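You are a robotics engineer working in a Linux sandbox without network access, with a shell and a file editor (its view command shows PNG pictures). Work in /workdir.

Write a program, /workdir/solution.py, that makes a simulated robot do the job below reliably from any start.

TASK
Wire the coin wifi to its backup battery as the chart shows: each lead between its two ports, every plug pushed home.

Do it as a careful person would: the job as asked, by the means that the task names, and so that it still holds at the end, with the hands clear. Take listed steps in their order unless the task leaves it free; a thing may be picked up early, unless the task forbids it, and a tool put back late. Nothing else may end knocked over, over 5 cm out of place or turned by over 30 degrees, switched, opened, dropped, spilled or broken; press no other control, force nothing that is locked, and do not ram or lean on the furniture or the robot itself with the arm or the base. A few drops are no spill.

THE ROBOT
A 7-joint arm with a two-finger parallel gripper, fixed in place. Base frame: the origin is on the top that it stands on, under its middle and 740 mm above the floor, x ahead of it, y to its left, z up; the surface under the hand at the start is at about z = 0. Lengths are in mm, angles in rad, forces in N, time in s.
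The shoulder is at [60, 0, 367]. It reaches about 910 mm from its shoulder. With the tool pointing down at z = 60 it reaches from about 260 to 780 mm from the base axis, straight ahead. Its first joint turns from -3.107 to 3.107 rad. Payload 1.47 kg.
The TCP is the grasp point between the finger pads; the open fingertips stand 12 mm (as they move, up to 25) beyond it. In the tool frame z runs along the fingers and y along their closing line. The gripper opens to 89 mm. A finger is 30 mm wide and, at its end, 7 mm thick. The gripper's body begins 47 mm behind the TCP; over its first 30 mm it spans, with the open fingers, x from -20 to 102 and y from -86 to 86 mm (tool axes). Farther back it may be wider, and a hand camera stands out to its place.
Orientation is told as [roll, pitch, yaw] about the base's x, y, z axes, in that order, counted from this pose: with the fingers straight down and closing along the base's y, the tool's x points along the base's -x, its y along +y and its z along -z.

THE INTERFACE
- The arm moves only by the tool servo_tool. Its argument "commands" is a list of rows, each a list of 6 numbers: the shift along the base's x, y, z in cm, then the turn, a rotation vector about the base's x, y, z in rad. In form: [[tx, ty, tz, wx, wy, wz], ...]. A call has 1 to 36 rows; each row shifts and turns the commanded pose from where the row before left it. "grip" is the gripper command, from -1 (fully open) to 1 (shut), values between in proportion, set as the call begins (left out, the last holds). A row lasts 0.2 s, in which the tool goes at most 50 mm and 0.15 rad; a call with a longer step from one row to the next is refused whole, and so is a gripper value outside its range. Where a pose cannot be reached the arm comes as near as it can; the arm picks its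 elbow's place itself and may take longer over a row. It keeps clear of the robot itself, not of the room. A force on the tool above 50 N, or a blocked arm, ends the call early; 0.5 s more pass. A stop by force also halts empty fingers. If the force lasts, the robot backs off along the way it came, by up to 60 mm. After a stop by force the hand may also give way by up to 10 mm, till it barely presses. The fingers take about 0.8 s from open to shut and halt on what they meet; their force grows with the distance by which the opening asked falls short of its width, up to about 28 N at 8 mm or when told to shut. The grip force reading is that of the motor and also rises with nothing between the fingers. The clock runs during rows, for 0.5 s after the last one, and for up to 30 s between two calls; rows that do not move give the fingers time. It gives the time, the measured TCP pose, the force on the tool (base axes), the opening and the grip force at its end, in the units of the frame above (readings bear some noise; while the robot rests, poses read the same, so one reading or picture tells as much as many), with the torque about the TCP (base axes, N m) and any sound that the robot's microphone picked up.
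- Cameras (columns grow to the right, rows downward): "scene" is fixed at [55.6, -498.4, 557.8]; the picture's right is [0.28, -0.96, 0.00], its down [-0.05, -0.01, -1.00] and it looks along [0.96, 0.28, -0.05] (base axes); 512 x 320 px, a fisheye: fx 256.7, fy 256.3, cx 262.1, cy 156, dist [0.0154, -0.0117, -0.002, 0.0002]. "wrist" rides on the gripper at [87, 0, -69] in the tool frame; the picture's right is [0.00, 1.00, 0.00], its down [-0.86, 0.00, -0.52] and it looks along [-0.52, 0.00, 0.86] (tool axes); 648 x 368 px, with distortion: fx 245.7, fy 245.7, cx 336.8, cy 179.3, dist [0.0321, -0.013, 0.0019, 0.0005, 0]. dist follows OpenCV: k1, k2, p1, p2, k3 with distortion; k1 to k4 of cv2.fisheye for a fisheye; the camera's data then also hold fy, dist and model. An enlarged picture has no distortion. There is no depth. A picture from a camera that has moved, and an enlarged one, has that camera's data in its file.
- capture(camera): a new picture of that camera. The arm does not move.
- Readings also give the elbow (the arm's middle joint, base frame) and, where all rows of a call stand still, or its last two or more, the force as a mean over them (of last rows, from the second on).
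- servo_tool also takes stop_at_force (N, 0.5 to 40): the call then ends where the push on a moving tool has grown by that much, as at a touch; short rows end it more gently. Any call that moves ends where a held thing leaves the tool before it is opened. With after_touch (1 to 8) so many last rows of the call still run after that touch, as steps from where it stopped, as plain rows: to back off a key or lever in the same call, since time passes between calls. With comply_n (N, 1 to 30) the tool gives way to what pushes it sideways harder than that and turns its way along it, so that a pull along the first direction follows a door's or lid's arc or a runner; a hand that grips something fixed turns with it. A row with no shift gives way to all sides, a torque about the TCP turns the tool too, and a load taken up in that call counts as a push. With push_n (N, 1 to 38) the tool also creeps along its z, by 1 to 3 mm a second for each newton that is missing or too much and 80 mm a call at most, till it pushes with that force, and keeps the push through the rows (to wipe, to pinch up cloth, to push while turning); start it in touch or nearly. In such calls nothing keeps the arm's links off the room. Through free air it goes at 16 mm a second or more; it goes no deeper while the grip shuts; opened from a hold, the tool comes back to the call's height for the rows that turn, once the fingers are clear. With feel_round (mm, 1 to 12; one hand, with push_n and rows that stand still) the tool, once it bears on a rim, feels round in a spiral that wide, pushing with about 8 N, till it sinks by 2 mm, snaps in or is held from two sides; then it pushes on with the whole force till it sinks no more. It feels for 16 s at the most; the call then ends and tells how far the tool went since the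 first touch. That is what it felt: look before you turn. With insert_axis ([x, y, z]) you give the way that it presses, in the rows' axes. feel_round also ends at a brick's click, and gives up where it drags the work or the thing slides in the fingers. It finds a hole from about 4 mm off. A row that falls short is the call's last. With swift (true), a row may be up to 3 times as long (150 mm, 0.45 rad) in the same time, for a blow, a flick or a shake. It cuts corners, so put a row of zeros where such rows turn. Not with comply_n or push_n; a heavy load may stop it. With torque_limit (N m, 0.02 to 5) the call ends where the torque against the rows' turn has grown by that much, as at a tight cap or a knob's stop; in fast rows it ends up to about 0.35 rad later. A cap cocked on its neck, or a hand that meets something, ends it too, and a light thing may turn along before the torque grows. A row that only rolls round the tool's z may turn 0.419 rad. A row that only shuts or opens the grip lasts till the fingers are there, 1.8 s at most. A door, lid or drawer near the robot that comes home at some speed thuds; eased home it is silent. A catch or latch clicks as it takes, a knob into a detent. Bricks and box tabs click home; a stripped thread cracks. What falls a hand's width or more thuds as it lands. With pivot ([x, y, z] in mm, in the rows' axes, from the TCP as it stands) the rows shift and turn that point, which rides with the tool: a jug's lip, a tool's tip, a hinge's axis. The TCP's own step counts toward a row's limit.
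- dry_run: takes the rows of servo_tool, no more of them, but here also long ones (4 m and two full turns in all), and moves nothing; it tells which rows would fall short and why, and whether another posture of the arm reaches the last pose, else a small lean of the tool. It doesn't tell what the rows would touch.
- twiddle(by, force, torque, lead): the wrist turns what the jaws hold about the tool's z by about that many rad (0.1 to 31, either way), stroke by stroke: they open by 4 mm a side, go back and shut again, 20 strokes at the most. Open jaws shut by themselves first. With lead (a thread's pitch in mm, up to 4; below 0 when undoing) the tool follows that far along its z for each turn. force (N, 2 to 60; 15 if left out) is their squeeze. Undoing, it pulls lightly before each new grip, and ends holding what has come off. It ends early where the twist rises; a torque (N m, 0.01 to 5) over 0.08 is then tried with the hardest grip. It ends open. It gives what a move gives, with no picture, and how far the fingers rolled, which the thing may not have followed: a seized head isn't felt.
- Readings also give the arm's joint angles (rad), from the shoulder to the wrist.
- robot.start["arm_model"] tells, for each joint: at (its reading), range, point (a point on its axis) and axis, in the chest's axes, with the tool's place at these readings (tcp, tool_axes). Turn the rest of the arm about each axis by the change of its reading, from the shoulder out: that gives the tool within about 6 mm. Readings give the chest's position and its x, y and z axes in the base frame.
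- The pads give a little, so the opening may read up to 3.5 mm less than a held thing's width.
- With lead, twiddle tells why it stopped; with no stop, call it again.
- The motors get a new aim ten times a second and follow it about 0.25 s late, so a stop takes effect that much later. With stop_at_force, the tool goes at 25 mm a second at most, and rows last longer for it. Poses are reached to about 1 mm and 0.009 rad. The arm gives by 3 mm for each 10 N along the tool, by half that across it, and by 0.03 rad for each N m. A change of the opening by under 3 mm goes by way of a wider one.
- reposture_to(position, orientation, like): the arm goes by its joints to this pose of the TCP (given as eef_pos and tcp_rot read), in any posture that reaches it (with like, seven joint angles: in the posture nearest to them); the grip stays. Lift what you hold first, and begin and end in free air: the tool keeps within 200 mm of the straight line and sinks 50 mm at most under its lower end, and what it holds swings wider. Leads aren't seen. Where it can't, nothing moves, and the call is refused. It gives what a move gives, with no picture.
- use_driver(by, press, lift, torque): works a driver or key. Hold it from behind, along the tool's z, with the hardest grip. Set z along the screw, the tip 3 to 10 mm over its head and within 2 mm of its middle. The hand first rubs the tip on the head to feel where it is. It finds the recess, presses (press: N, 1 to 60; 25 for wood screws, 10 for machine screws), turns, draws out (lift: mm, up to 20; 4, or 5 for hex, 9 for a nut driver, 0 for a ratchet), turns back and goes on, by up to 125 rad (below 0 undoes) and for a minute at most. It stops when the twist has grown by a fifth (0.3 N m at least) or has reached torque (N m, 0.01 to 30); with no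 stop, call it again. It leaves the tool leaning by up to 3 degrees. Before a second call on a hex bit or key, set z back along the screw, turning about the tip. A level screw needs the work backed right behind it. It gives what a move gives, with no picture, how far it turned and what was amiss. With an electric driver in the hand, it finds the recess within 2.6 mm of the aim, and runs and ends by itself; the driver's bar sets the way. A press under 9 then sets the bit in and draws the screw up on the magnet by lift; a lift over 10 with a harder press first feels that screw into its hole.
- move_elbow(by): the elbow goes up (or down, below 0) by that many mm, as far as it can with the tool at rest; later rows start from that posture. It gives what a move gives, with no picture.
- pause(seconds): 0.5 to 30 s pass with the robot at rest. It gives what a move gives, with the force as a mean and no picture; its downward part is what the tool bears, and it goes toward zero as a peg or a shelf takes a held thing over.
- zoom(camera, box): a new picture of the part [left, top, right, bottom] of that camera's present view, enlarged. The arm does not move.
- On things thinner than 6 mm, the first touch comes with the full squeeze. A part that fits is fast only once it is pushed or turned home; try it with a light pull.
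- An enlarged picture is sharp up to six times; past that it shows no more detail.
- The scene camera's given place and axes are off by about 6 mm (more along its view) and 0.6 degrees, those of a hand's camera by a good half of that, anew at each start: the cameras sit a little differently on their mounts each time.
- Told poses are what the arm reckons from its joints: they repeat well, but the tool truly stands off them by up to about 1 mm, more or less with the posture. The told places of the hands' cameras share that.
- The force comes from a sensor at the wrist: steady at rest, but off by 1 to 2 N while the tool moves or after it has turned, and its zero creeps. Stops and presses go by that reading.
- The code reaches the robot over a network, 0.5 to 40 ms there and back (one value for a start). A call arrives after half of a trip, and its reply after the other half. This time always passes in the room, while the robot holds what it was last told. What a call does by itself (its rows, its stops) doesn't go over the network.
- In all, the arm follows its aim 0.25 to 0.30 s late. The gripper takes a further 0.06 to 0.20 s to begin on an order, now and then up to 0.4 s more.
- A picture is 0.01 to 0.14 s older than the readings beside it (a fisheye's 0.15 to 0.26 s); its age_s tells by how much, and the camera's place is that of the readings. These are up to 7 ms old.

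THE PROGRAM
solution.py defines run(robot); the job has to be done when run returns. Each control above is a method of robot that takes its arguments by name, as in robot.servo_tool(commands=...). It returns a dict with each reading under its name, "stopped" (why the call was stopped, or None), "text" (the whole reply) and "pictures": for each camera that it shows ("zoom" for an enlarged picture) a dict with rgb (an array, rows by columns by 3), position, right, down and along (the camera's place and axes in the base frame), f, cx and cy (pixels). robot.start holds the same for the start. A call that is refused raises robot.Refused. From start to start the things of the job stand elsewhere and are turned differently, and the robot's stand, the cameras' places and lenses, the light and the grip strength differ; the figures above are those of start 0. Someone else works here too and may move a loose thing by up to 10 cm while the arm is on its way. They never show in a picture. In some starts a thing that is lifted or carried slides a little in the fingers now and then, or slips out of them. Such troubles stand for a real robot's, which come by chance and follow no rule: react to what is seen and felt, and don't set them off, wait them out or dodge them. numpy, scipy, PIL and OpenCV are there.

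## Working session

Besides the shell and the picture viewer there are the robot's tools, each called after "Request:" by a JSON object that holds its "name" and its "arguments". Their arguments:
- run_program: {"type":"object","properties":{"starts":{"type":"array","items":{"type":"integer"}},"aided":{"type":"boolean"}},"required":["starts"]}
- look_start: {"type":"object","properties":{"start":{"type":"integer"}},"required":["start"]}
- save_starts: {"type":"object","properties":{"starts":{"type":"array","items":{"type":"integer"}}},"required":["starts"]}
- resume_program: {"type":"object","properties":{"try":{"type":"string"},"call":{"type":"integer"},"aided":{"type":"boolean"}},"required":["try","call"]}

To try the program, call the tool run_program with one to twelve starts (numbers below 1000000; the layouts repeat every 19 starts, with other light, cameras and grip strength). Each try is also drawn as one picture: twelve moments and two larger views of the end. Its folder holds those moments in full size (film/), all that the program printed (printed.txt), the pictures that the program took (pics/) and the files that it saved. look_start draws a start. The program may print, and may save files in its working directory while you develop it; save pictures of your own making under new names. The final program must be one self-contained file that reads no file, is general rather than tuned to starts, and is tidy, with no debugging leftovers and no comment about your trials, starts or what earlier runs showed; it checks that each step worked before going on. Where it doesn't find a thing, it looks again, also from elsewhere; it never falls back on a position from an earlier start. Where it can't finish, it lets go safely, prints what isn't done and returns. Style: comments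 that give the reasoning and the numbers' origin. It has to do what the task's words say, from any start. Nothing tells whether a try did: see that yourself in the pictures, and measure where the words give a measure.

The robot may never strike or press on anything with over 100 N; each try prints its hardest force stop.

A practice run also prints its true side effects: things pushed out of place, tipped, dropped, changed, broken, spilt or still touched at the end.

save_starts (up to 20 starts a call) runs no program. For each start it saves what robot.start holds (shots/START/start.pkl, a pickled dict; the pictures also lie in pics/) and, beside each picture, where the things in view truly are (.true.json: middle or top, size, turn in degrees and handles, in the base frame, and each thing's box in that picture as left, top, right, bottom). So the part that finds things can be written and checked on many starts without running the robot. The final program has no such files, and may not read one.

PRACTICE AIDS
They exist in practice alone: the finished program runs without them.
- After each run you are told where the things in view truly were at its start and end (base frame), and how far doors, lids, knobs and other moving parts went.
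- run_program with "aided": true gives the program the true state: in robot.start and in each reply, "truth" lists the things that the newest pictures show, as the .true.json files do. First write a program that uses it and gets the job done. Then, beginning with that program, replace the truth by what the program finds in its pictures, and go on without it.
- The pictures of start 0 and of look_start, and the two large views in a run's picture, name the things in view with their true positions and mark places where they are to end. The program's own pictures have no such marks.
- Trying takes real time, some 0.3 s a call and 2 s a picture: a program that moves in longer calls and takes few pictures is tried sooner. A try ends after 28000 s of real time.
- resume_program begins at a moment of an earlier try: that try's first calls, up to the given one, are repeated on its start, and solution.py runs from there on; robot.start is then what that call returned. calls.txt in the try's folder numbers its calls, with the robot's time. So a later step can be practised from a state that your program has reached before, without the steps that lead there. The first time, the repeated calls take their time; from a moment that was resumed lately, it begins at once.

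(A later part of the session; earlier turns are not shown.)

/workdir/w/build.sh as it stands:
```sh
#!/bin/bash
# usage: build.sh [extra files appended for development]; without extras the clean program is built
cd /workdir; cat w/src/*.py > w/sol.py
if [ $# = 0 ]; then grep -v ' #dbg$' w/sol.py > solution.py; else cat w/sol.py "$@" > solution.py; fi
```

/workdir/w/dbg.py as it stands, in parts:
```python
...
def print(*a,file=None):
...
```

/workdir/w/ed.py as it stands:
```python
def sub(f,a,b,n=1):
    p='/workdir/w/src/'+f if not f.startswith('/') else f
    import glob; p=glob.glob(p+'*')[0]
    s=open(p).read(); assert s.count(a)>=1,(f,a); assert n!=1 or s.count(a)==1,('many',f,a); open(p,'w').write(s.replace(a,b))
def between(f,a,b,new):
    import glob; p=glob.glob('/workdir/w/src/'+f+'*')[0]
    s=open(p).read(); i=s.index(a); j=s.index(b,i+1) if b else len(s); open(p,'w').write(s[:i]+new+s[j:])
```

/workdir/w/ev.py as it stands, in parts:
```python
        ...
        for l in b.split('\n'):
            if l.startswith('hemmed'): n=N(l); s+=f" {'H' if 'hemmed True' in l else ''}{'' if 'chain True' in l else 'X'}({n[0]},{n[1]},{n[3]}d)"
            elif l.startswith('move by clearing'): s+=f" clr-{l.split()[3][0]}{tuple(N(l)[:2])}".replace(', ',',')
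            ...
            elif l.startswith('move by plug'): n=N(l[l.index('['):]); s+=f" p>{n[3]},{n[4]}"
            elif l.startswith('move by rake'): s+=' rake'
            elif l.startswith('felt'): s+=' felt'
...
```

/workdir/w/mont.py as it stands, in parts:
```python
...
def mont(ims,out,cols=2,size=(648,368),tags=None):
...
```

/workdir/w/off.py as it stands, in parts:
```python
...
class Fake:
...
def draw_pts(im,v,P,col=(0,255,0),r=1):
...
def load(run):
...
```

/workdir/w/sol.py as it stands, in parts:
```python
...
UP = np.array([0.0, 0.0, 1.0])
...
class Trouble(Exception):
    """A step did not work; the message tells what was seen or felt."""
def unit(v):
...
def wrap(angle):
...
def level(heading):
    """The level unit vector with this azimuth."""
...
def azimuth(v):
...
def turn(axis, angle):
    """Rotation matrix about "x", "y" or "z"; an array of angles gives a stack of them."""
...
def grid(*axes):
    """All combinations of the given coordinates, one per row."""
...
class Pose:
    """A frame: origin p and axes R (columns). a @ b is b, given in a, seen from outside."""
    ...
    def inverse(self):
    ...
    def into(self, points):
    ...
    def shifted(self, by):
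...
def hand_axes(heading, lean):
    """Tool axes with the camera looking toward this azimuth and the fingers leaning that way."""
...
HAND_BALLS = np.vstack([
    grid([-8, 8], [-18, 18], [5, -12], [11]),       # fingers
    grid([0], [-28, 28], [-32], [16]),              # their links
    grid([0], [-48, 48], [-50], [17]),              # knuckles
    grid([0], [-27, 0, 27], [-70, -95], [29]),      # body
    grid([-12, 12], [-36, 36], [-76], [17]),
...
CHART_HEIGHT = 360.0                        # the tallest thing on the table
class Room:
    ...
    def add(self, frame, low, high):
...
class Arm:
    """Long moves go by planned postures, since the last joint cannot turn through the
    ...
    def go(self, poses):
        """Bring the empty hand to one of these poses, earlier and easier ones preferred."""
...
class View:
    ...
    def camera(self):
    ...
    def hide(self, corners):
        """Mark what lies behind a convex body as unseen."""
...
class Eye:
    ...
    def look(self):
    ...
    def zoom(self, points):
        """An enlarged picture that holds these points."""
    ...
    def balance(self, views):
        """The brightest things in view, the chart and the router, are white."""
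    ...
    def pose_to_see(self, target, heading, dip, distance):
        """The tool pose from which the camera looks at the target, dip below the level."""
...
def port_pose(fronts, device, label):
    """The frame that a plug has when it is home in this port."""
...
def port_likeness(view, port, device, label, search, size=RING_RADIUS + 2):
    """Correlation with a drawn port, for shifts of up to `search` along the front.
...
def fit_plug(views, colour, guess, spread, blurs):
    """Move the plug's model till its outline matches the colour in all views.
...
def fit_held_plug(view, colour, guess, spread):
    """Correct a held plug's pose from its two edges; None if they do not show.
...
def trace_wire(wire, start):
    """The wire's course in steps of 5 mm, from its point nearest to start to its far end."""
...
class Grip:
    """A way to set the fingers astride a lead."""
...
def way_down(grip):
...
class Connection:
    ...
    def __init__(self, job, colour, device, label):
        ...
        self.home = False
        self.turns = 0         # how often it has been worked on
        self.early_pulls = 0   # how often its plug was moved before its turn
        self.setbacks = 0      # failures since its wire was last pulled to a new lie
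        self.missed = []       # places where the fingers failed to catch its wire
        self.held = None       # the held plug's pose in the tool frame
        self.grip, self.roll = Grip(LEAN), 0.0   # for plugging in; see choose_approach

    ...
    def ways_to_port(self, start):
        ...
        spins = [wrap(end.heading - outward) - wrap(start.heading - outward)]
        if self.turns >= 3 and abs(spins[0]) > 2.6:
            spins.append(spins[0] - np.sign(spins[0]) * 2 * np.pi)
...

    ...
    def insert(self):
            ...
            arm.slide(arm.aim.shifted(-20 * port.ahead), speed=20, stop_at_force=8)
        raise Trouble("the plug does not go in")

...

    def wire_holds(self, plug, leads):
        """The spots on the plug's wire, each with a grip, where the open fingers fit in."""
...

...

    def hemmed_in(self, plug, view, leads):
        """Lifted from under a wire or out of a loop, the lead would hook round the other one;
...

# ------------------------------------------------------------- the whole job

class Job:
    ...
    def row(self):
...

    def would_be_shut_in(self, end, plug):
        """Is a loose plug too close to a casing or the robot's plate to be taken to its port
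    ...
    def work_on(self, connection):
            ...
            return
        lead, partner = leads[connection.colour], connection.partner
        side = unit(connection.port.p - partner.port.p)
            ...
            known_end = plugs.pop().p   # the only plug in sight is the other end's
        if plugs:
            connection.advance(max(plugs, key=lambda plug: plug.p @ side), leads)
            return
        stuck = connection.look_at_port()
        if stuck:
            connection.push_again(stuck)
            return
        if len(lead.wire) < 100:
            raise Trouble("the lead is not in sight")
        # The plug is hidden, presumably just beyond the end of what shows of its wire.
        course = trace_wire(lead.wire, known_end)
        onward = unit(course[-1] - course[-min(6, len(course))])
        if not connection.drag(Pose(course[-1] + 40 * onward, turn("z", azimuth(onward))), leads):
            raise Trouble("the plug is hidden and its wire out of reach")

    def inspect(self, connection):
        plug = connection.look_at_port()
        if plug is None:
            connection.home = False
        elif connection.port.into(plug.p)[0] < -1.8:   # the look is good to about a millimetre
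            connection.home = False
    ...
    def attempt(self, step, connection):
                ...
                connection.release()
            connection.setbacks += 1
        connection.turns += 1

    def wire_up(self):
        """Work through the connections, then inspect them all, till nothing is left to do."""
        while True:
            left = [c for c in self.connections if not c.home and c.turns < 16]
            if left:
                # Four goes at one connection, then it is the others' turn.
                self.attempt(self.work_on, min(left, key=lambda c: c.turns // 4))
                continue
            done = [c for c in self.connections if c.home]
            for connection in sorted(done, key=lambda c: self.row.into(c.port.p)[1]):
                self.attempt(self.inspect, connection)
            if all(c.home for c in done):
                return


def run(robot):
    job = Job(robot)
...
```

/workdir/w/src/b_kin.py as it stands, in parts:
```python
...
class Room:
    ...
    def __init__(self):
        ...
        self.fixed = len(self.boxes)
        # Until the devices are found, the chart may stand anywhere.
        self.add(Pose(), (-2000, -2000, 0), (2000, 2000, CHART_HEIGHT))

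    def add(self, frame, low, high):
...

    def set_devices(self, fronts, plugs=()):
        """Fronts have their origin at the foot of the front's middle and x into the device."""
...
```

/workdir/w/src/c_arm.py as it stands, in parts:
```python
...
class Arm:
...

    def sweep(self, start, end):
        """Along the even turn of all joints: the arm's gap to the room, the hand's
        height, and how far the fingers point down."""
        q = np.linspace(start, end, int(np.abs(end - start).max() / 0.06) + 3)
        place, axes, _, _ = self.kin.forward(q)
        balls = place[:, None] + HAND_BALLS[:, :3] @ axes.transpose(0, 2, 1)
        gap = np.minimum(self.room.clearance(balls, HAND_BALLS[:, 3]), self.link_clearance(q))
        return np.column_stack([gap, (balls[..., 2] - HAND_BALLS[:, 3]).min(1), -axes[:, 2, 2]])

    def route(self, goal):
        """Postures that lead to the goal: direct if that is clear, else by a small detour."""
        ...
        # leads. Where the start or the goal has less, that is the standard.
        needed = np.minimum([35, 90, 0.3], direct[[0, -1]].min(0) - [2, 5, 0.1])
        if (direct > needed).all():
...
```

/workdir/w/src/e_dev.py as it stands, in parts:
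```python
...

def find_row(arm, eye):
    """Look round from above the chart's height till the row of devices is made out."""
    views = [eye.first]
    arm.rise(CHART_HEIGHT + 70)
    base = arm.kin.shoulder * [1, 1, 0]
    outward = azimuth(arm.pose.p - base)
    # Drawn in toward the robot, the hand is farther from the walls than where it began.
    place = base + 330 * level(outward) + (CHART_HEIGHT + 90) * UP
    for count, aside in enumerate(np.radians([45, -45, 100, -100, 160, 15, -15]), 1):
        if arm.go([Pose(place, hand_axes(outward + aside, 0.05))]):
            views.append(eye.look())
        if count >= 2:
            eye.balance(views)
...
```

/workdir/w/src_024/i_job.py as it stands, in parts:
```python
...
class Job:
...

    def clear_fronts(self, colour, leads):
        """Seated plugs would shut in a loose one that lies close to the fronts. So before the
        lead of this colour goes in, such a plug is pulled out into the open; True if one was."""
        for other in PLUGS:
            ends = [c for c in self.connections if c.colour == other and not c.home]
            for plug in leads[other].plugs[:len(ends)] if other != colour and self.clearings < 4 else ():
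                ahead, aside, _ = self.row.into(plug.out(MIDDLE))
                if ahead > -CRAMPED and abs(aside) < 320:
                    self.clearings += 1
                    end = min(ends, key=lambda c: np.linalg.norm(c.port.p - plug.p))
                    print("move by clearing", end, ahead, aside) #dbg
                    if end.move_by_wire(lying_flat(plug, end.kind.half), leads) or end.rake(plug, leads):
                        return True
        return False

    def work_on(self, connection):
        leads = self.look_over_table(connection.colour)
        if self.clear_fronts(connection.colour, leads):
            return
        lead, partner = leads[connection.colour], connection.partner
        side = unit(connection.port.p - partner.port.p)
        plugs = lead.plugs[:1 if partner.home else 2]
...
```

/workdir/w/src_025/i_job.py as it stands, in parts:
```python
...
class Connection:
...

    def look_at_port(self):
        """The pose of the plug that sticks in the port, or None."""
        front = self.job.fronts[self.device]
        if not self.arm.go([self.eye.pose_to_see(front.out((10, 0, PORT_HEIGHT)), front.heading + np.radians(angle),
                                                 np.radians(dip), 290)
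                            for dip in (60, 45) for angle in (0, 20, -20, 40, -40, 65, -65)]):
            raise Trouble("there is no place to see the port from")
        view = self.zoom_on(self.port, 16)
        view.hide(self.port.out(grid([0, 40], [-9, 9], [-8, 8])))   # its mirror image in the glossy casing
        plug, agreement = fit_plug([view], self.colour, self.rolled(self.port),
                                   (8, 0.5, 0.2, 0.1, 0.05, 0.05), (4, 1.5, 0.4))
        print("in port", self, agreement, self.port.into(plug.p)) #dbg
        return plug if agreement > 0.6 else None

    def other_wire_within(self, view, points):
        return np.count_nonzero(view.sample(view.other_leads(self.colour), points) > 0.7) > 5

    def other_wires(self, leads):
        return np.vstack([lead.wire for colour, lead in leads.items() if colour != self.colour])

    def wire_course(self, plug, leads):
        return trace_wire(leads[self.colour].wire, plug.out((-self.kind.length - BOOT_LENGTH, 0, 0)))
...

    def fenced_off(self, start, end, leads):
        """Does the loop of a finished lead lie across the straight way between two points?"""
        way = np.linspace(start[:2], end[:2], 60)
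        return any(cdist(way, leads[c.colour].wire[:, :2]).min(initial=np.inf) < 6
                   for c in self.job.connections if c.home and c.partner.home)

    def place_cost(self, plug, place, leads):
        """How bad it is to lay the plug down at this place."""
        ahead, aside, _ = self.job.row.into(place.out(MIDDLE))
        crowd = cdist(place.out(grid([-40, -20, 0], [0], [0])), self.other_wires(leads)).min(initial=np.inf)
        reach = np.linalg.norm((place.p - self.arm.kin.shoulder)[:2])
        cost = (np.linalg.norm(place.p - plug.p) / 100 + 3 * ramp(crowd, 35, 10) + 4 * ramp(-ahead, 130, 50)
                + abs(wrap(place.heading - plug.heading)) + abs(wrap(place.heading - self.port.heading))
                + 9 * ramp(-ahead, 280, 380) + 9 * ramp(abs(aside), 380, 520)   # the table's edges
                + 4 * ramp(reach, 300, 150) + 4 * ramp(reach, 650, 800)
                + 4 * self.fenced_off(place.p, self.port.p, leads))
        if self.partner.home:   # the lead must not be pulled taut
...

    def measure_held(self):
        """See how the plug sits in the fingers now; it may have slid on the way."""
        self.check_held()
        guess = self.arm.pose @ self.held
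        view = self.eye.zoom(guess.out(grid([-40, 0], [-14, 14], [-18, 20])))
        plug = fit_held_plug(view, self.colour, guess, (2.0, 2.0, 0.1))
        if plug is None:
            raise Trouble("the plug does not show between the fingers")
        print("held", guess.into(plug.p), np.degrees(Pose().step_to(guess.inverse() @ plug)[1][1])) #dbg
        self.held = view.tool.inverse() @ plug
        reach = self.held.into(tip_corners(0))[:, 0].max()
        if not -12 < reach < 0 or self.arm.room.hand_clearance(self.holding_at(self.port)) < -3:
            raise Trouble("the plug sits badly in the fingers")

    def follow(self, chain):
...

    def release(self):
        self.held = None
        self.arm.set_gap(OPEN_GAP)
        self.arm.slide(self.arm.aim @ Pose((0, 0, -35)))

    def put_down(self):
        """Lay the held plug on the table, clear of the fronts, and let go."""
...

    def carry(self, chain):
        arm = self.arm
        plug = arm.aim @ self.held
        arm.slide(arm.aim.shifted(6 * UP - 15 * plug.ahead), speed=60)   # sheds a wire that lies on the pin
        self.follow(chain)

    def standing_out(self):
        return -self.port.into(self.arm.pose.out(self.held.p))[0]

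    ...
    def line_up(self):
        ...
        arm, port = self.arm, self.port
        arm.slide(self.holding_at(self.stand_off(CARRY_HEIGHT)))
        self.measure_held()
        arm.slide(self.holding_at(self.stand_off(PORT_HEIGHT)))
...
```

```bash
cd /workdir/w; python3 t29.py > t29.txt; grep -o '[0-9]*/[0-9]*' t29.txt | cut -d/ -f2 | sort -n | tail -5 | xargs; grep -c "noway\|'X'" t29.txt; python3 - <<'E'
from off import *
seen={}
for d in sorted(glob.glob('/workdir/runs/01[23]_*')+glob.glob('/workdir/runs/024_*')):
    s=int(d.split('start')[1].split('_')[0])%19
    if s in seen: continue
    arm,eye,V,fr=load(d); seen[s]=fr['router'].into(arm.kin.shoulder)[:2].round()
print(sorted(seen.items()))
E
```

```text
494 499 502 506 512
0
[(0, array([-347.,  258.])), (1, array([ 159., -490.])), (2, array([-348.,  357.])), (3, array([-349.,  307.])), (4, array([-348.,  357.])), (5, array([-347.,  358.])), (6, array([-229.,  400.])), (7, array([-230.,  451.])), (8, array([-390.,  340.])), (9, array([-349.,  257.])), (10, array([-297.,  358.])), (12, array([-296.,  407.])), (13, array([-248.,  408.])), (14, array([-297.,  458.])), (15, array([-346.,  358.])), (16, array([ 159., -490.])), (17, array([-346.,  308.])), (18, array([-348.,  258.]))]
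```

```bash
cd /workdir/w; cat > t30.py <<'E'
from off import *
import os
rows={}
for d in sorted(glob.glob('/workdir/runs/01[23]_*')):
    s=int(d.split('start')[1].split('_')[0])%19
    if s in (1,16): rows[s]=load(d)[3]['router']
for s in sorted(int(x) for x in os.listdir('/workdir/shots') if x.isdigit()):
    if s%19 not in rows: continue
    arm=Arm(Fake(pickle.load(open(f'/workdir/shots/{s}/start.pkl','rb')))); arm.reading=dict(arm.reading)
    P=arm.pose; q=arm.joints; row=rows[s%19]
    for z in np.linspace(P.p[2],430,8):
        Q=arm.kin.postures(P.shifted(UP*(z-P.p[2])))
        if len(Q): q=Q[np.linalg.norm(Q-q,axis=1).argmin()]
    arm.reading['joint angles']=q
    base=arm.kin.shoulder*[1,1,0]; outward=azimuth(P.p-base); place=base+330*level(outward)+450*UP
    out=[]
    for aside in np.radians([45,-45,100,-100,160,15,-15]):
        ch,_=arm.plan([Pose(place,hand_axes(outward+aside,0.05))])
        way=[arm.joints]+arm.route(ch[0])
        qq=np.vstack([np.linspace(a,b,30) for a,b in zip(way,way[1:])]); pl,ax,el,wr=arm.kin.forward(qq)
        balls=pl[:, None] + HAND_BALLS[:, :3] @ ax.transpose(0, 2, 1)
        out.append(f'{len(way)-1}:{(row.into(balls)[...,0]+HAND_BALLS[:,3]).max():.0f}/{row.into(el)[:,0].max()+65:.0f}'); arm.reading['joint angles']=ch[0]
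    print(s,row.into(P.p).round(),out)
print(rows[1].p,rows[1].heading)
E
python3 t30.py
```

```text
1 [ 93. -92. 320.] ['1:224/393', '1:223/314', '1:219/311', '1:219/298', '1:170/290', '1:222/290', '1:221/281']
16 [-109. -272.  326.] ['1:22/296', '1:22/302', '1:-27/302', '1:-27/295', '1:-39/295', '1:21/290', '1:22/329']
3003 [-260. -356.  360.] ['1:-47/319', '1:-47/322', '1:-88/322', '1:-90/313', '1:-96/313', '1:-36/316', '1:-36/335']
3018 [124. -89. 314.] ['1:249/398', '1:247/318', '1:246/315', '1:246/302', '1:195/294', '1:246/283', '1:246/273']
3022 [-181. -149.  364.] ['1:45/261', '1:45/269', '1:4/270', '1:4/273', '1:-14/273', '1:44/270', '1:45/326']
3037 [-119. -109.  347.] ['1:82/285', '1:83/285', '1:54/283', '1:54/279', '1:27/279', '1:82/275', '1:82/317']
3041 [-234. -318.  359.] ['1:-30/314', '1:-30/318', '1:-77/318', '1:-77/310', '1:-85/310', '1:-24/310', '1:-24/336']
3056 [-177. -136.  323.] ['1:51/277', '1:51/284', '1:11/284', '1:11/279', '1:-8/279', '1:49/275', '1:50/323']
3060 [-330. -362.  372.] ['1:-54/321', '1:-54/324', '1:-88/324', '1:-94/314', '1:-100/314', '1:-40/319', '1:-40/335']
3075 [-139. -107.  353.] ['1:75/278', '1:75/285', '1:44/285', '1:44/281', '1:19/281', '1:74/277', '1:75/318']
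3079 [  84. -166.  361.] ['1:203/402', '1:202/320', '1:195/316', '1:195/303', '1:149/294', '1:201/282', '1:201/287']
3094 [ 194. -143.  412.] ['1:310/415', '1:308/300', '1:311/298', '1:311/286', '1:257/278', '1:308/268', '1:307/253']
3098 [ 170. -159.  406.] ['1:288/419', '1:287/308', '1:288/305', '1:288/293', '1:236/285', '1:286/274', '1:286/261']
3113 [-282. -420.  312.] ['1:-67/323', '1:-67/325', '1:-88/325', '1:-102/315', '1:-106/315', '1:-49/323', '1:-49/333']
3117 [ 265. -173.  411.] ['1:330/29', '2:467/214', '1:383/217', '1:383/221', '1:346/226', '1:380/226', '1:378/242']
3132 [ 80. -95. 340.] ['1:213/391', '1:212/315', '1:207/312', '1:207/299', '1:159/290', '1:211/279', '1:210/283']
3136 [ -78. -167.  406.] ['1:82/297', '1:83/297', '1:53/294', '1:53/290', '1:26/290', '1:81/286', '1:82/318']
3151 [156. -37. 341.] ['3:289/388', '1:274/223', '1:274/235', '1:274/238', '1:222/240', '1:273/240', '1:272/264']
3155 [ 142. -109.  364.] ['1:263/423', '1:261/316', '1:261/313', '1:261/300', '1:209/292', '1:260/281', '1:260/270']
[549.55 160.4    0.  ] -1.569611669898129
```

```bash
cd /workdir/w; cat > t31.py <<'E'
from off import *
arm,eye,V,fr=load('/workdir/runs/023_start3094'); row=fr['router']; ims=[]
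for v in V[:4]:
    im=v.raw.copy()
    for x,c in ((290,(0,255,0)),(400,(255,0,0)),(500,(0,0,255)),(600,(255,255,0))):
        P=row.out(grid([x],np.arange(-700,900,20),[0])); P=P[v.camera.into(P)[:,2]>50]; draw_pts(im,v,P,c)
    ims.append(im[::-1,::-1])
from PIL import Image
ims.append(np.array(Image.open(glob.glob('/workdir/shots/3117/pics/*scene.png')[0]).convert('RGB')))
ims.append(np.array(Image.open(sorted(glob.glob('/workdir/runs/023_start3094/film/*'))[0]).convert('RGB')))
mont(ims,'m.jpg',2,(648,368),[v.tag for v in V[:4]]+['3117','film'])
E
python3 t31.py
```

```text
(no output)
```

View /workdir/w/m.jpg

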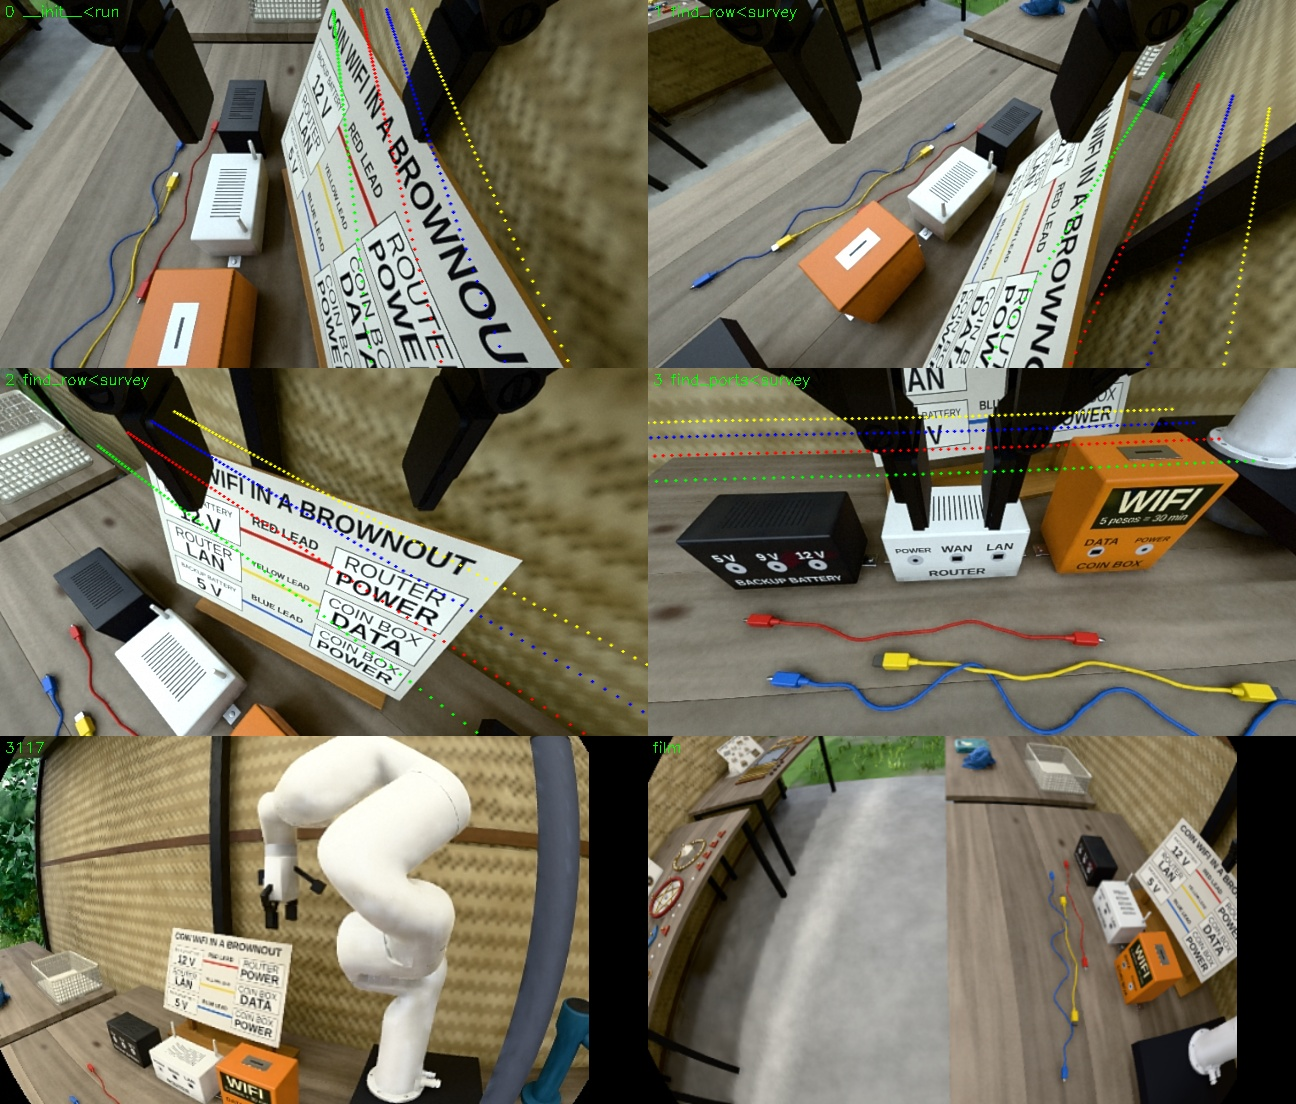

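```bash
cd /workdir/w; cat > e2.py <<'E'
from ed import *
sub('b','''        # Until the devices are found, the chart may stand anywhere.
        self.add(Pose(), (-2000, -2000, 0), (2000, 2000, CHART_HEIGHT))
''','')
sub('b','''    def set_devices(self''','''    def bar_unseen(self, hand):
        """Until the devices are found, the chart may stand anywhere, and a wall may run
        right beside the robot's plate, or just beyond the place where the hand is."""
        self.add(Pose(), (-2000, -2000, 0), (2000, 2000, CHART_HEIGHT))
        for side in (1, -1):
            wall = max(240, side * hand[1] + 150)
            self.add(Pose(R=turn("z", side * np.pi / 2)), (wall, -2000, 0), (2000, 2000, 2000))

    def set_devices(self''')
between('c','    def sweep(','    def route(','''    def sweep(self, start, end):
        """Along the even turn of all joints: the hand's and the forearm's gap to the room,
        the hand's height, and how far the fingers point down."""
        q = np.linspace(start, end, int(np.abs(end - start).max() / 0.06) + 3)
        place, axes, _, _ = self.kin.forward(q)
        balls = place[:, None] + HAND_BALLS[:, :3] @ axes.transpose(0, 2, 1)
        return np.column_stack([self.room.clearance(balls, HAND_BALLS[:, 3]), self.link_clearance(q),
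                                (balls[..., 2] - HAND_BALLS[:, 3]).min(1), -axes[:, 2, 2]])

''')
sub('c','np.minimum([35, 90, 0.3], direct[[0, -1]].min(0) - [2, 5, 0.1])','np.minimum([35, 35, 90, 0.3], direct[[0, -1]].min(0) - [2, 5, 5, 0.1])')
between('e','def find_row(','        if count >= 2','''def find_row(arm, eye):
    """Look round from above the chart's height till the row of devices is made out."""
    views = [eye.first]
    arm.rise(CHART_HEIGHT + 70)
    arm.room.bar_unseen(arm.pose.p)
    place = (390, 0, CHART_HEIGHT + 90)   # straight ahead, where the hand can face every way
    for count, heading in enumerate(np.radians([45, -45, 100, -100, 0, 20, -20]), 1):
        if arm.go([Pose(place, hand_axes(heading, 0.05))]):
            views.append(eye.look())
''')
E
python3 e2.py; ./build.sh; cat > t30.py <<'E'
from off import *
import os
rows={}
if not os.path.exists('rows.pkl'):
    for d in sorted(glob.glob('/workdir/runs/01[123]_*')+glob.glob('/workdir/runs/02[34]_*')):
        s=int(d.split('start')[1].split('_')[0])%19
        if s not in rows:
            try: r=load(d)[3]['router']; rows[s]=(r.p,r.R)
            except Exception: pass
    pickle.dump(rows,open('rows.pkl','wb'))
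rows={k:Pose(*v) for k,v in pickle.load(open('rows.pkl','rb')).items()}
print({k:(r.p[:2].round().tolist(),round(np.degrees(r.heading))) for k,r in sorted(rows.items())})
for s in sorted(int(x) for x in os.listdir('/workdir/shots') if x.isdigit()):
    if s%19 not in rows: continue
    arm=Arm(Fake(pickle.load(open(f'/workdir/shots/{s}/start.pkl','rb')))); arm.reading=dict(arm.reading)
    P=arm.pose; q=arm.joints; row=rows[s%19]; e0=row.into(arm.kin.forward(q)[2])[0]+65
    for z in np.linspace(P.p[2],430,8):
        Q=arm.kin.postures(P.shifted(UP*(z-P.p[2])))
        if len(Q): q=Q[np.linalg.norm(Q-q,axis=1).argmin()]
    arm.reading['joint angles']=q; arm.room.bar_unseen(P.p)
    out=[];flag=False
    for aside in np.radians([45,-45,100,-100]):
        for _ in range(3):
            ch,_=arm.plan([Pose((390,0,450),hand_axes(aside,0.05))])
            try: way=[arm.joints]+arm.route(ch[0]); break
            except Trouble: out.append('noway'); flag=True
        else: continue
        qq=np.vstack([np.linspace(a,b,30) for a,b in zip(way,way[1:])]); pl,ax,el,wr=arm.kin.forward(qq)
        balls=pl[:, None] + HAND_BALLS[:, :3] @ ax.transpose(0, 2, 1)
        h,e=(row.into(balls)[...,0]+HAND_BALLS[:,3]).max(),row.into(el)[:,0].max()+65; flag|=h>300 or e>350
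        out.append(f'{len(way)-1}:{h:.0f}/{e:.0f}'); arm.reading['joint angles']=ch[0]
    if flag: print(s,row.into(P.p).round(),round(e0),out)
E
time python3 t30.py
```

```text
{0: ([487.0, 62.0], 45), 1: ([550.0, 160.0], -90), 2: ([559.0, -7.0], 45), 3: ([524.0, 28.0], 45), 4: ([558.0, -8.0], 45), 5: ([558.0, -9.0], 45), 6: ([290.0, -400.0], 0), 7: ([290.0, -450.0], 0), 8: ([400.0, 389.0], 90), 9: ([489.0, 63.0], 45), 10: ([523.0, -44.0], 45), 11: ([558.0, -78.0], 45), 12: ([557.0, -78.0], 45), 13: ([523.0, -112.0], 45), 14: ([594.0, -115.0], 45), 15: ([558.0, -8.0], 45), 16: ([549.0, 160.0], -90), 17: ([523.0, 27.0], 45), 18: ([488.0, 65.0], 45)}
1 [ 93. -92. 320.] 395 ['1:272/393', '1:277/276', '1:278/273', '1:278/273']
3018 [124. -88. 314.] 402 ['1:275/398', '1:276/274', '1:277/271', '1:277/271']
3079 [  84. -166.  361.] 408 ['1:268/402', '1:277/276', '1:278/273', '1:278/273']
3094 [ 195. -143.  412.] 416 ['1:282/415', '1:276/274', '1:277/271', '1:277/271']
3098 [ 170. -159.  406.] 418 ['1:279/420', '1:277/276', '1:278/273', '1:278/273']
3117 [ 265. -172.  411.] 19 ['1:330/203', '1:277/224', '1:278/236', '1:278/239']
3132 [ 81. -94. 340.] 398 ['1:270/391', '1:276/274', '1:277/271', '1:277/271']
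3151 [157. -36. 341.] 392 ['3:290/388', '1:276/222', '1:277/234', '1:277/237']
3155 [ 141. -108.  364.] 429 ['1:277/424', '1:277/276', '1:278/273', '1:278/273']
real	0m5.465s
user	0m5.385s
sys	0m0.168s
```

```bash
cd /workdir/w; cat > e3.py <<'E'
from ed import *
between('e','def find_row(',None,'''def find_row(arm, eye):
    """Look round from above the chart's height till the row of devices is made out."""
    views = [eye.first]
    arm.rise(CHART_HEIGHT + 90)
    start = arm.pose.p
    arm.room.bar_unseen(start)
    ahead = (390, 0, start[2])   # here the hand can face every way, and no wall is near
    stations = [(ahead, angle) for angle in (45, -45, -100, 100)] + [(start, angle) for angle in (0, 80, -80)]
    for count, (place, angle) in enumerate(stations, 1):
        if arm.go([Pose(place, hand_axes(np.radians(angle), 0.05))]):
            views.append(eye.look())
        if count >= 2:
            eye.balance(views)
            score, fronts = match_row(views)
            print("row", count, score, fronts["router"].p, np.degrees(fronts["router"].heading)) #dbg
            # A wrong place scores under 0.3; at first, more is asked, so that all of the row is seen.
            if score > (0.5 if count < len(stations) else 0.33):
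                return fronts
    raise Trouble("the three devices were not found")


''')
# ---- ports
between('i','    def look_at_port(','    def other_wire_within','''    def look_at_port(self):
        """The pose of the plug that sticks in the port, or None if the port is seen to be empty."""
        port = self.port
        for aside in (0, 30, -30):
            # The fingers hide what lies beyond the point looked at, so that point is behind the port.
            headings = port.heading + np.radians(sorted(range(-60, 61, 15), key=lambda angle: abs(angle - aside)))
            if not self.arm.go([self.eye.pose_to_see(port.p + 20 * level(heading), heading, np.radians(dip), 290)
                                for dip in (60, 45) for heading in headings]):
                continue
            view = self.zoom_on(port, 16)
            view.hide(port.out(grid([0, 40], [-9, 9], [-8, 8])))   # its mirror image in the glossy casing
            plug, agreement = fit_plug([view], self.colour, self.rolled(port),
                                       (8, 0.5, 0.2, 0.1, 0.05, 0.05), (4, 1.5, 0.4))
            print("in port", self, agreement, port.into(plug.p), port_likeness(view, port, self.device, self.label, 3).max()) #dbg
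            if agreement > 0.6:
                return plug
            if port_likeness(view, port, self.device, self.label, 3).max() > 0.7:
                return None
        raise Trouble("neither a plug nor the empty port shows")

''')
# ---- fence
between('i','    def fenced_off(','    def place_cost(','''    def fenced_off(self, start, end, leads):
        """Does the loop of a finished lead lie across the straight way between two points?"""
        way = np.linspace(start[:2], end[:2], 60)
        return any(cdist(way, leads[c.colour].wire[:, :2]).min(initial=np.inf) < 6
                   for c in self.job.connections if c.home and c.partner.home)

    def would_hook(self, plug, leads):
        """A plug that lies beyond its port is carried back over its own wire, and so would
        hook its lead round a loop that lies in between."""
        beyond = (plug.p - self.port.p) @ (self.port.p - self.partner.port.p) > 0
        return beyond and self.fenced_off(plug.p, self.port.p, leads)

''')
sub('i','4 * self.fenced_off(place.p, self.port.p, leads))','4 * self.would_hook(place, leads))')
# ---- held
between('i','    def measure_held(','        print("held"','''    def measure_held(self):
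        """See how the plug sits in the fingers now; it may have slid on the way."""
        # If its mirror image in the casing blurs its outline, another height parts the two.
        for height in (CARRY_HEIGHT, CARRY_HEIGHT - 15, CARRY_HEIGHT + 25):
            self.arm.slide(self.holding_at(self.stand_off(height)))
            self.check_held()
            guess = self.arm.pose @ self.held
            view = self.eye.zoom(guess.out(grid([-40, 0], [-14, 14], [-18, 20])))
            plug = fit_held_plug(view, self.colour, guess, (2.0, 2.0, 0.1))
            if plug:
                break
        else:
            raise Trouble("the plug does not show between the fingers")
''')
sub('i','''        arm.slide(self.holding_at(self.stand_off(CARRY_HEIGHT)))
        self.measure_held()''','''        self.measure_held()''')
between('i','    def release(','    def put_down(','''    def release(self):
        arm, self.held = self.arm, None
        arm.set_gap(OPEN_GAP)
        arm.slide(max(arm.aim @ Pose((0, 0, -35)), above(arm.aim, 30), key=arm.room.hand_clearance))

''')
between('i','    def carry(','    def standing_out(','''    def carry(self, chain):
        arm = self.arm
        drawn_back = arm.aim.shifted(6 * UP - 15 * (arm.aim @ self.held).ahead)
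        if arm.room.hand_clearance(drawn_back) > 8:
            arm.slide(drawn_back, speed=60)   # sheds a wire that lies on the pin
        self.follow(chain)

''')
E
python3 e3.py; grep -n "mirror image in the casing" src/i_job.py; cat > t32.py <<'E'
from off import *
import re
for r in ('025_start5025','025_start4025','025_start4036','025_start4019','024_start4014'):
    d='/workdir/runs/'+r; arm,eye,V,fr=load(d); txt=open(d+'/moves.txt').read(); out=[]
    for i,c,dev,lab,a in re.findall(r'VIEW (\d+) zoom_on<look_at_port\nin port (\w+) lead to (battery|router|coin box) (\d+ V|\w+) (\S+)',txt):
        out.append(f"{i}{c[0]}{dev[0]} {a}/{port_likeness(V[int(i)],port_pose(fr,dev,lab),dev,lab,3).max():.2f}")
    print(r,'; '.join(out[:22]))
E
./build.sh; python3 t32.py; grep "in port red" /workdir/runs/025_start4036/moves.txt | head -4;  grep "fingers closed" /workdir/runs/025_start4036/moves.txt | head -4
```

```text
297:        # If its mirror image in the casing blurs its outline, another height parts the two.
025_start5025 75bc 1.0/0.68; 76yc 1.0/0.63; 77yr 1.0/0.65; 78rr 1.0/0.54; 79rb 0.0/0.98; 80bb 1.0/0.53; 86rb 0.0/0.98; 92rb 0.0/0.98; 98rb -0.0/0.98; 104rb 0.0/0.98; 110rb 0.0/0.98; 116rb 0.0/0.98; 122rb 0.0/0.98; 128rb 0.0/0.98; 134rb 0.0/0.98; 140rb 0.0/0.98; 146rb 0.0/0.98; 152rb 0.0/0.98; 158rb 0.0/0.98; 159bc 1.0/0.68; 160yc 1.0/0.63; 161yr 1.0/0.65
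025_start4025 123bc 1.0/0.62; 124yc 1.0/0.64; 125yr 1.0/0.64; 126rr 1.0/0.62; 127rb 1.0/0.54; 128bb 0.0/0.29; 134bb 0.0/0.34; 141bb 1.0/0.36; 142bc 1.0/0.62; 143yc 1.0/0.63; 144yr 1.0/0.64; 145rr 1.0/0.63; 146rb 1.0/0.53; 147bb 0.0/0.19; 153bb 0.0/0.23; 160bb 1.0/0.35; 161bc 1.0/0.61; 162yc 1.0/0.63; 163yr 1.0/0.64; 164rr 1.0/0.62; 165rb 1.0/0.53; 166bb 0.0/0.25
025_start4036 125rb 1.0/0.89; 131rb 0.99/0.88; 171rb 0.99/0.87; 177rb 0.99/0.87; 183rb 0.99/0.87; 189rb 0.99/0.87; 217rb 0.99/0.86; 223rb 0.99/0.86; 229rb 0.99/0.86; 235rb 0.99/0.86; 270bc 1.0/0.67; 271yc 1.0/0.61; 272rr 1.0/0.62; 273bb 1.0/0.62
025_start4019 58bc 1.0/0.65; 59yc 1.0/0.63; 60yr 1.0/0.65; 61rr 1.0/0.63; 62rb 1.0/0.58; 63bb 1.0/0.57
024_start4014 59bc 1.0/0.65; 60yc 1.0/0.69; 61yr 1.0/0.61; 62rr 1.0/0.62; 63rb 1.0/0.59; 64bb 1.0/0.60
in port red lead to battery 12 V 1.0 [-6.81  0.39 -0.02]
in port red lead to battery 12 V 0.99 [-7.07  1.07 -0.04]
in port red lead to battery 12 V 0.99 [-10.     1.58  -0.08]
in port red lead to battery 12 V 0.99 [-10.19   1.34  -0.08]
red lead to battery 12 V: the fingers closed to 0.0 mm, which is not the plug's width
red lead to battery 12 V: the fingers closed to 0.0 mm, which is not the plug's width
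red lead to battery 12 V: the fingers closed to 0.0 mm, which is not the plug's width
red lead to battery 12 V: the fingers closed to 0.0 mm, which is not the plug's width
```

```bash
cd /workdir/w; cat > e4.py <<'E'
from ed import *
sub('i','''            if port_likeness(view, port, self.device, self.label, 3).max() > 0.7:
''','''            if port_likeness(view, port, self.device, self.label, 3).max() > 0.8:   # 0.7 with a plug in it
''')
sub('i','''        arm.slide(max(arm.aim @ Pose((0, 0, -35)), above(arm.aim, 30), key=arm.room.hand_clearance))
''','''        back = arm.aim @ Pose((0, 0, -35))
        arm.slide(back if arm.room.hand_clearance(back) > 4 else above(arm.aim, 30))
''')
sub('i','''        self.turns = 0         # how often it has been worked on
        self.early_pulls = 0   # how often its plug was moved before its turn
''','''        self.turns = 0         # how often its loose plug has been tackled
        self.early_pulls = 0   # how often its plug was moved before its turn
''')
sub('i','''        self.held = None       # the held plug's pose in the tool frame
''','''        self.on_edge = False   # whether its flat tongue seems to stand on edge
        self.roll_sense = 1    # the way in which it is to be rolled over next
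        self.held = None       # the held plug's pose in the tool frame
''')
sub('i','''        raise Trouble("the plug does not go in")''','''        self.on_edge = self.label in FLAT_PORTS   # the square body can lie on any of its sides
        raise Trouble("the plug does not go in")''')
sub('i','''    def wire_holds(''','''    def roll_over(self, plug):
        """Turn the plug onto its next side, holding it by its round boot."""
        arm = self.arm
        boot = lying_flat(plug, self.kind.half) @ Pose((-self.kind.length - FINGER_WIDTH / 2 - 3, 0, 0))
        for sense, flip in grid([self.roll_sense, -self.roll_sense], [False, True]):
            pose = Grip(0.0, -sense * np.radians(10), flip).at(boot, self.kind.half)
            lifted = boot.shifted(12 * UP)
            # Past 45 degrees the plug falls the rest of the way; farther, the knuckles would meet the table.
            start, end = (lifted @ Pose(R=turn("x", angle)) @ boot.inverse() @ pose
                          for angle in (0, sense * np.radians(63)))
            chain, _ = arm.plan(way_down(pose) + [start] + steps_between(start, end))
            if chain:
                print("move by rolling", sense, flip) #dbg
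                self.on_edge, self.roll_sense, self.setbacks = False, -sense, 0
                arm.travel(chain[0])
                arm.take_posture(chain[1])
                self.touch_down(pose)
                arm.set_gap(0)
                for posture in chain[3:]:
                    arm.slide(arm.kin.pose(posture), stop_at_force=SNAG_FORCE)
                print("rolled", arm.gap) #dbg
                self.release()
                return True
        return False

    def wire_holds(''')
between('i','    def hemmed_in(','# ------------------------------------------------------------- the whole job','''    def obstructed(self, plug, view, leads):
        """Does another wire lie across the plug, or another plug where a finger has to go?"""
        spine = plug.out(grid(np.arange(-self.kind.length - BOOT_LENGTH - 4, 0, 0.5), [-0.5, 0.5], [3]))
        neighbours = [other for colour, lead in leads.items() if colour != self.colour for other in lead.plugs]
        return (self.other_wire_within(view, spine)
                or any(np.linalg.norm(other.out(MIDDLE) - plug.out(MIDDLE)) < 28 for other in neighbours))

    def advance(self, rough, leads):
        """Plug in the loose plug seen at this pose, or else make that possible; False if
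        nothing can be done for it."""
        self.turns += 1
        rough = lying_flat(rough, self.kind.half)
        if not self.go_over_plug(rough):
            return self.drag(rough, leads)
        plug, view = self.look_at_plug(rough)
        chain = self.plan_to_port(plug)
        print("hemmed", self.would_hook(plug, leads), "covered", self.obstructed(plug, view, leads), "chain", bool(chain), self.job.row.into(plug.p), np.degrees(wrap(plug.heading - self.job.row.heading))) #dbg
        if self.obstructed(plug, view, leads) and self.turns % 12:   # taking it anyway is the last resort
            return self.drag(plug, leads)
        if self.on_edge and self.roll_over(plug):
            return True
        # The means take turns, so that none which does not help is tried over and over.
        by_wire = self.turns % 4 if self.would_hook(plug, leads) else not chain and self.turns % 2
        if (by_wire or self.setbacks >= 2) and self.move_by_wire(plug, leads):
            return True
        if not chain:
            return self.move_by_plug(plug, view, leads) or self.drag(plug, leads)
        self.take(plug, view, chain, self.grip)
        self.carry(chain[3:])
        self.insert()
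        return True


''')
sub('i','if self.turns >= 3 and abs','if self.turns > 3 and abs')
between('i','    def would_be_shut_in(','        lead, partner = leads','''    def clear_fronts(self, colour, leads):
        """A finished lead can keep the hand from a plug that lies close to the fronts, and from its
        wire too. So before the lead of this colour goes in, such a plug is pulled into the open;
        True if one was."""
        for other in PLUGS:
            ends = [c for c in self.connections if c.colour == other != colour and not c.home]
            for plug in leads[other].plugs[:len(ends)]:
                end = min(ends, key=lambda c: np.linalg.norm(c.port.p - plug.p))
                ahead, aside, _ = self.row.into(plug.out(MIDDLE))
                if end.early_pulls < 2 and ahead > -CRAMPED and abs(aside) < 320:
                    end.early_pulls += 1
                    print("move by clearing", end, self.row.into(plug.p)) #dbg
                    if end.drag(lying_flat(plug, end.kind.half), leads):
                        return True
        return False

    def work_on(self, connection):
        leads = self.look_over_table(connection.colour)
        if self.clear_fronts(connection.colour, leads):
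            return
''')
between('i','        if plugs:\n            connection.advance','    def inspect(','''        if plugs:
            if not connection.advance(max(plugs, key=lambda plug: plug.p @ side), leads):
                raise Trouble("the hand can get neither at the plug nor at its wire")
            return
        plug = connection.look_at_port()
        if plug and connection.setbacks < 2:
            connection.push_again(plug)
            return
        # The plug hangs too loosely in the port to be gripped, or it is hidden, presumably
        # just beyond the end of what shows of its wire. Either way, a pull brings it out.
        if len(lead.wire) < 100:
            raise Trouble("the lead is not in sight")
        if plug is None:
            course = trace_wire(lead.wire, known_end)
            onward = unit(course[-1] - course[-min(6, len(course))])
            plug = Pose(course[-1] + 40 * onward, turn("z", azimuth(onward)))
        if not connection.drag(plug, leads):
            raise Trouble("the plug is not on the table, and its wire is out of reach")

''')
between('i','            connection.setbacks += 1','def run(robot)','''            connection.setbacks += 1

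    def wire_up(self):
        """Work through the connections and inspect them all, in rounds till nothing is left to do."""
        for _ in range(4):
            for connection in self.connections:
                for _ in range(8):   # one that is stuck may come free while the others are done
                    if not connection.home:
                        self.attempt(self.work_on, connection)
            for connection in sorted(self.connections, key=lambda c: self.row.into(c.port.p)[1]):
                if connection.home:
                    self.attempt(self.inspect, connection)
            if all(c.home for c in self.connections):
                return


''')
E
python3 e4.py; sed -i "s/{'H' if 'hemmed True' in l else ''}/{'H' if 'hemmed True' in l else ''}{'C' if 'covered True' in l else ''}/; s/            elif l.startswith('move by rake')/            elif l.startswith('move by rolling'): s+=' roll'+l.split()[3]\n&/" ev.py; cat drop.py; ls *.py | xargs; grep -n "" /workdir/runs/025_start4036/calls.txt | sed -n '1,5p'; wc -l /workdir/runs/025_start4036/calls.txt
```

```text
# ---- development only: let each plug slip out once on the way, to rehearse the recovery
_fo=Connection.follow; _dropped=set()
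def _follow(s,chain):
    if _sys._getframe(1).f_code.co_name=='carry' and (str(s),s.colour=='yellow' and s.setbacks%2) not in _dropped:
        _dropped.add((str(s),s.colour=='yellow' and s.setbacks%2))
        n=1+int(abs(s.arm.reading['t'])*1000)%len(chain)
        _fo(s,chain[:n]); s.arm.set_gap(26); s.arm.servo([STILL]*3); s.arm.set_gap(0); print('DROP',n,len(chain),s.arm.gap,s.arm.sounds[-8:]); chain=chain[n:]
    return _fo(s,chain)
Connection.follow=_follow
base.py dbg.py drop.py e1.py e2.py e3.py e4.py e5.py e6.py e7.py ed.py ev.py held.py kin.py lay.py light.py mont.py moves.py mv.py noclear.py off.py pushes.py rowtest.py sf.py sheet.py shots.py show.py sol.py state.py t1.py t10.py t11.py t12.py t13.py t14.py t15.py t16.py t17.py t18.py t19.py t2.py t20.py t21.py t22.py t23.py t24.py t25.py t26.py t27.py t28.py t29.py t3.py t30.py t31.py t32.py t4.py t5.py t6.py t7.py t8.py t9.py tr.py x1.py x2.py
1:1 1.2 s servo_tool
2:2 7.6 s reposture_to
3:3 8.4 s servo_tool
4:4 8.4 s capture
5:5 14.4 s reposture_to
1538 /workdir/runs/025_start4036/calls.txt
```

```bash
cd /workdir/w; cat > edge.py <<'E'

# ---- development only: roll the yellow plug onto its edge first, to rehearse the recovery
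def _wire(s):
    same=int(abs(s.arm.robot.start['eef_pos'][0])*10)%2; print('SAME',same)
    for k,c in enumerate(s.connections[2:4]):
        c.on_edge=True
        for n in range(6):
            if not c.home:
                s.attempt(s.work_on,c)
                if n==0 and same: c.roll_sense*=-1
Job.wire_up=_wire
_rel=Connection.release
def _release(s):
    if _sys._getframe(1).f_code.co_name=='roll_over': s.eye.zoom(s.arm.pose.out(grid([-50,30],[-40,40],[25])))
    _rel(s)
Connection.release=_release
E
./build.sh w/dbg.py w/edge.py; python3 -c "import sol"
```

```text
(no output)
```

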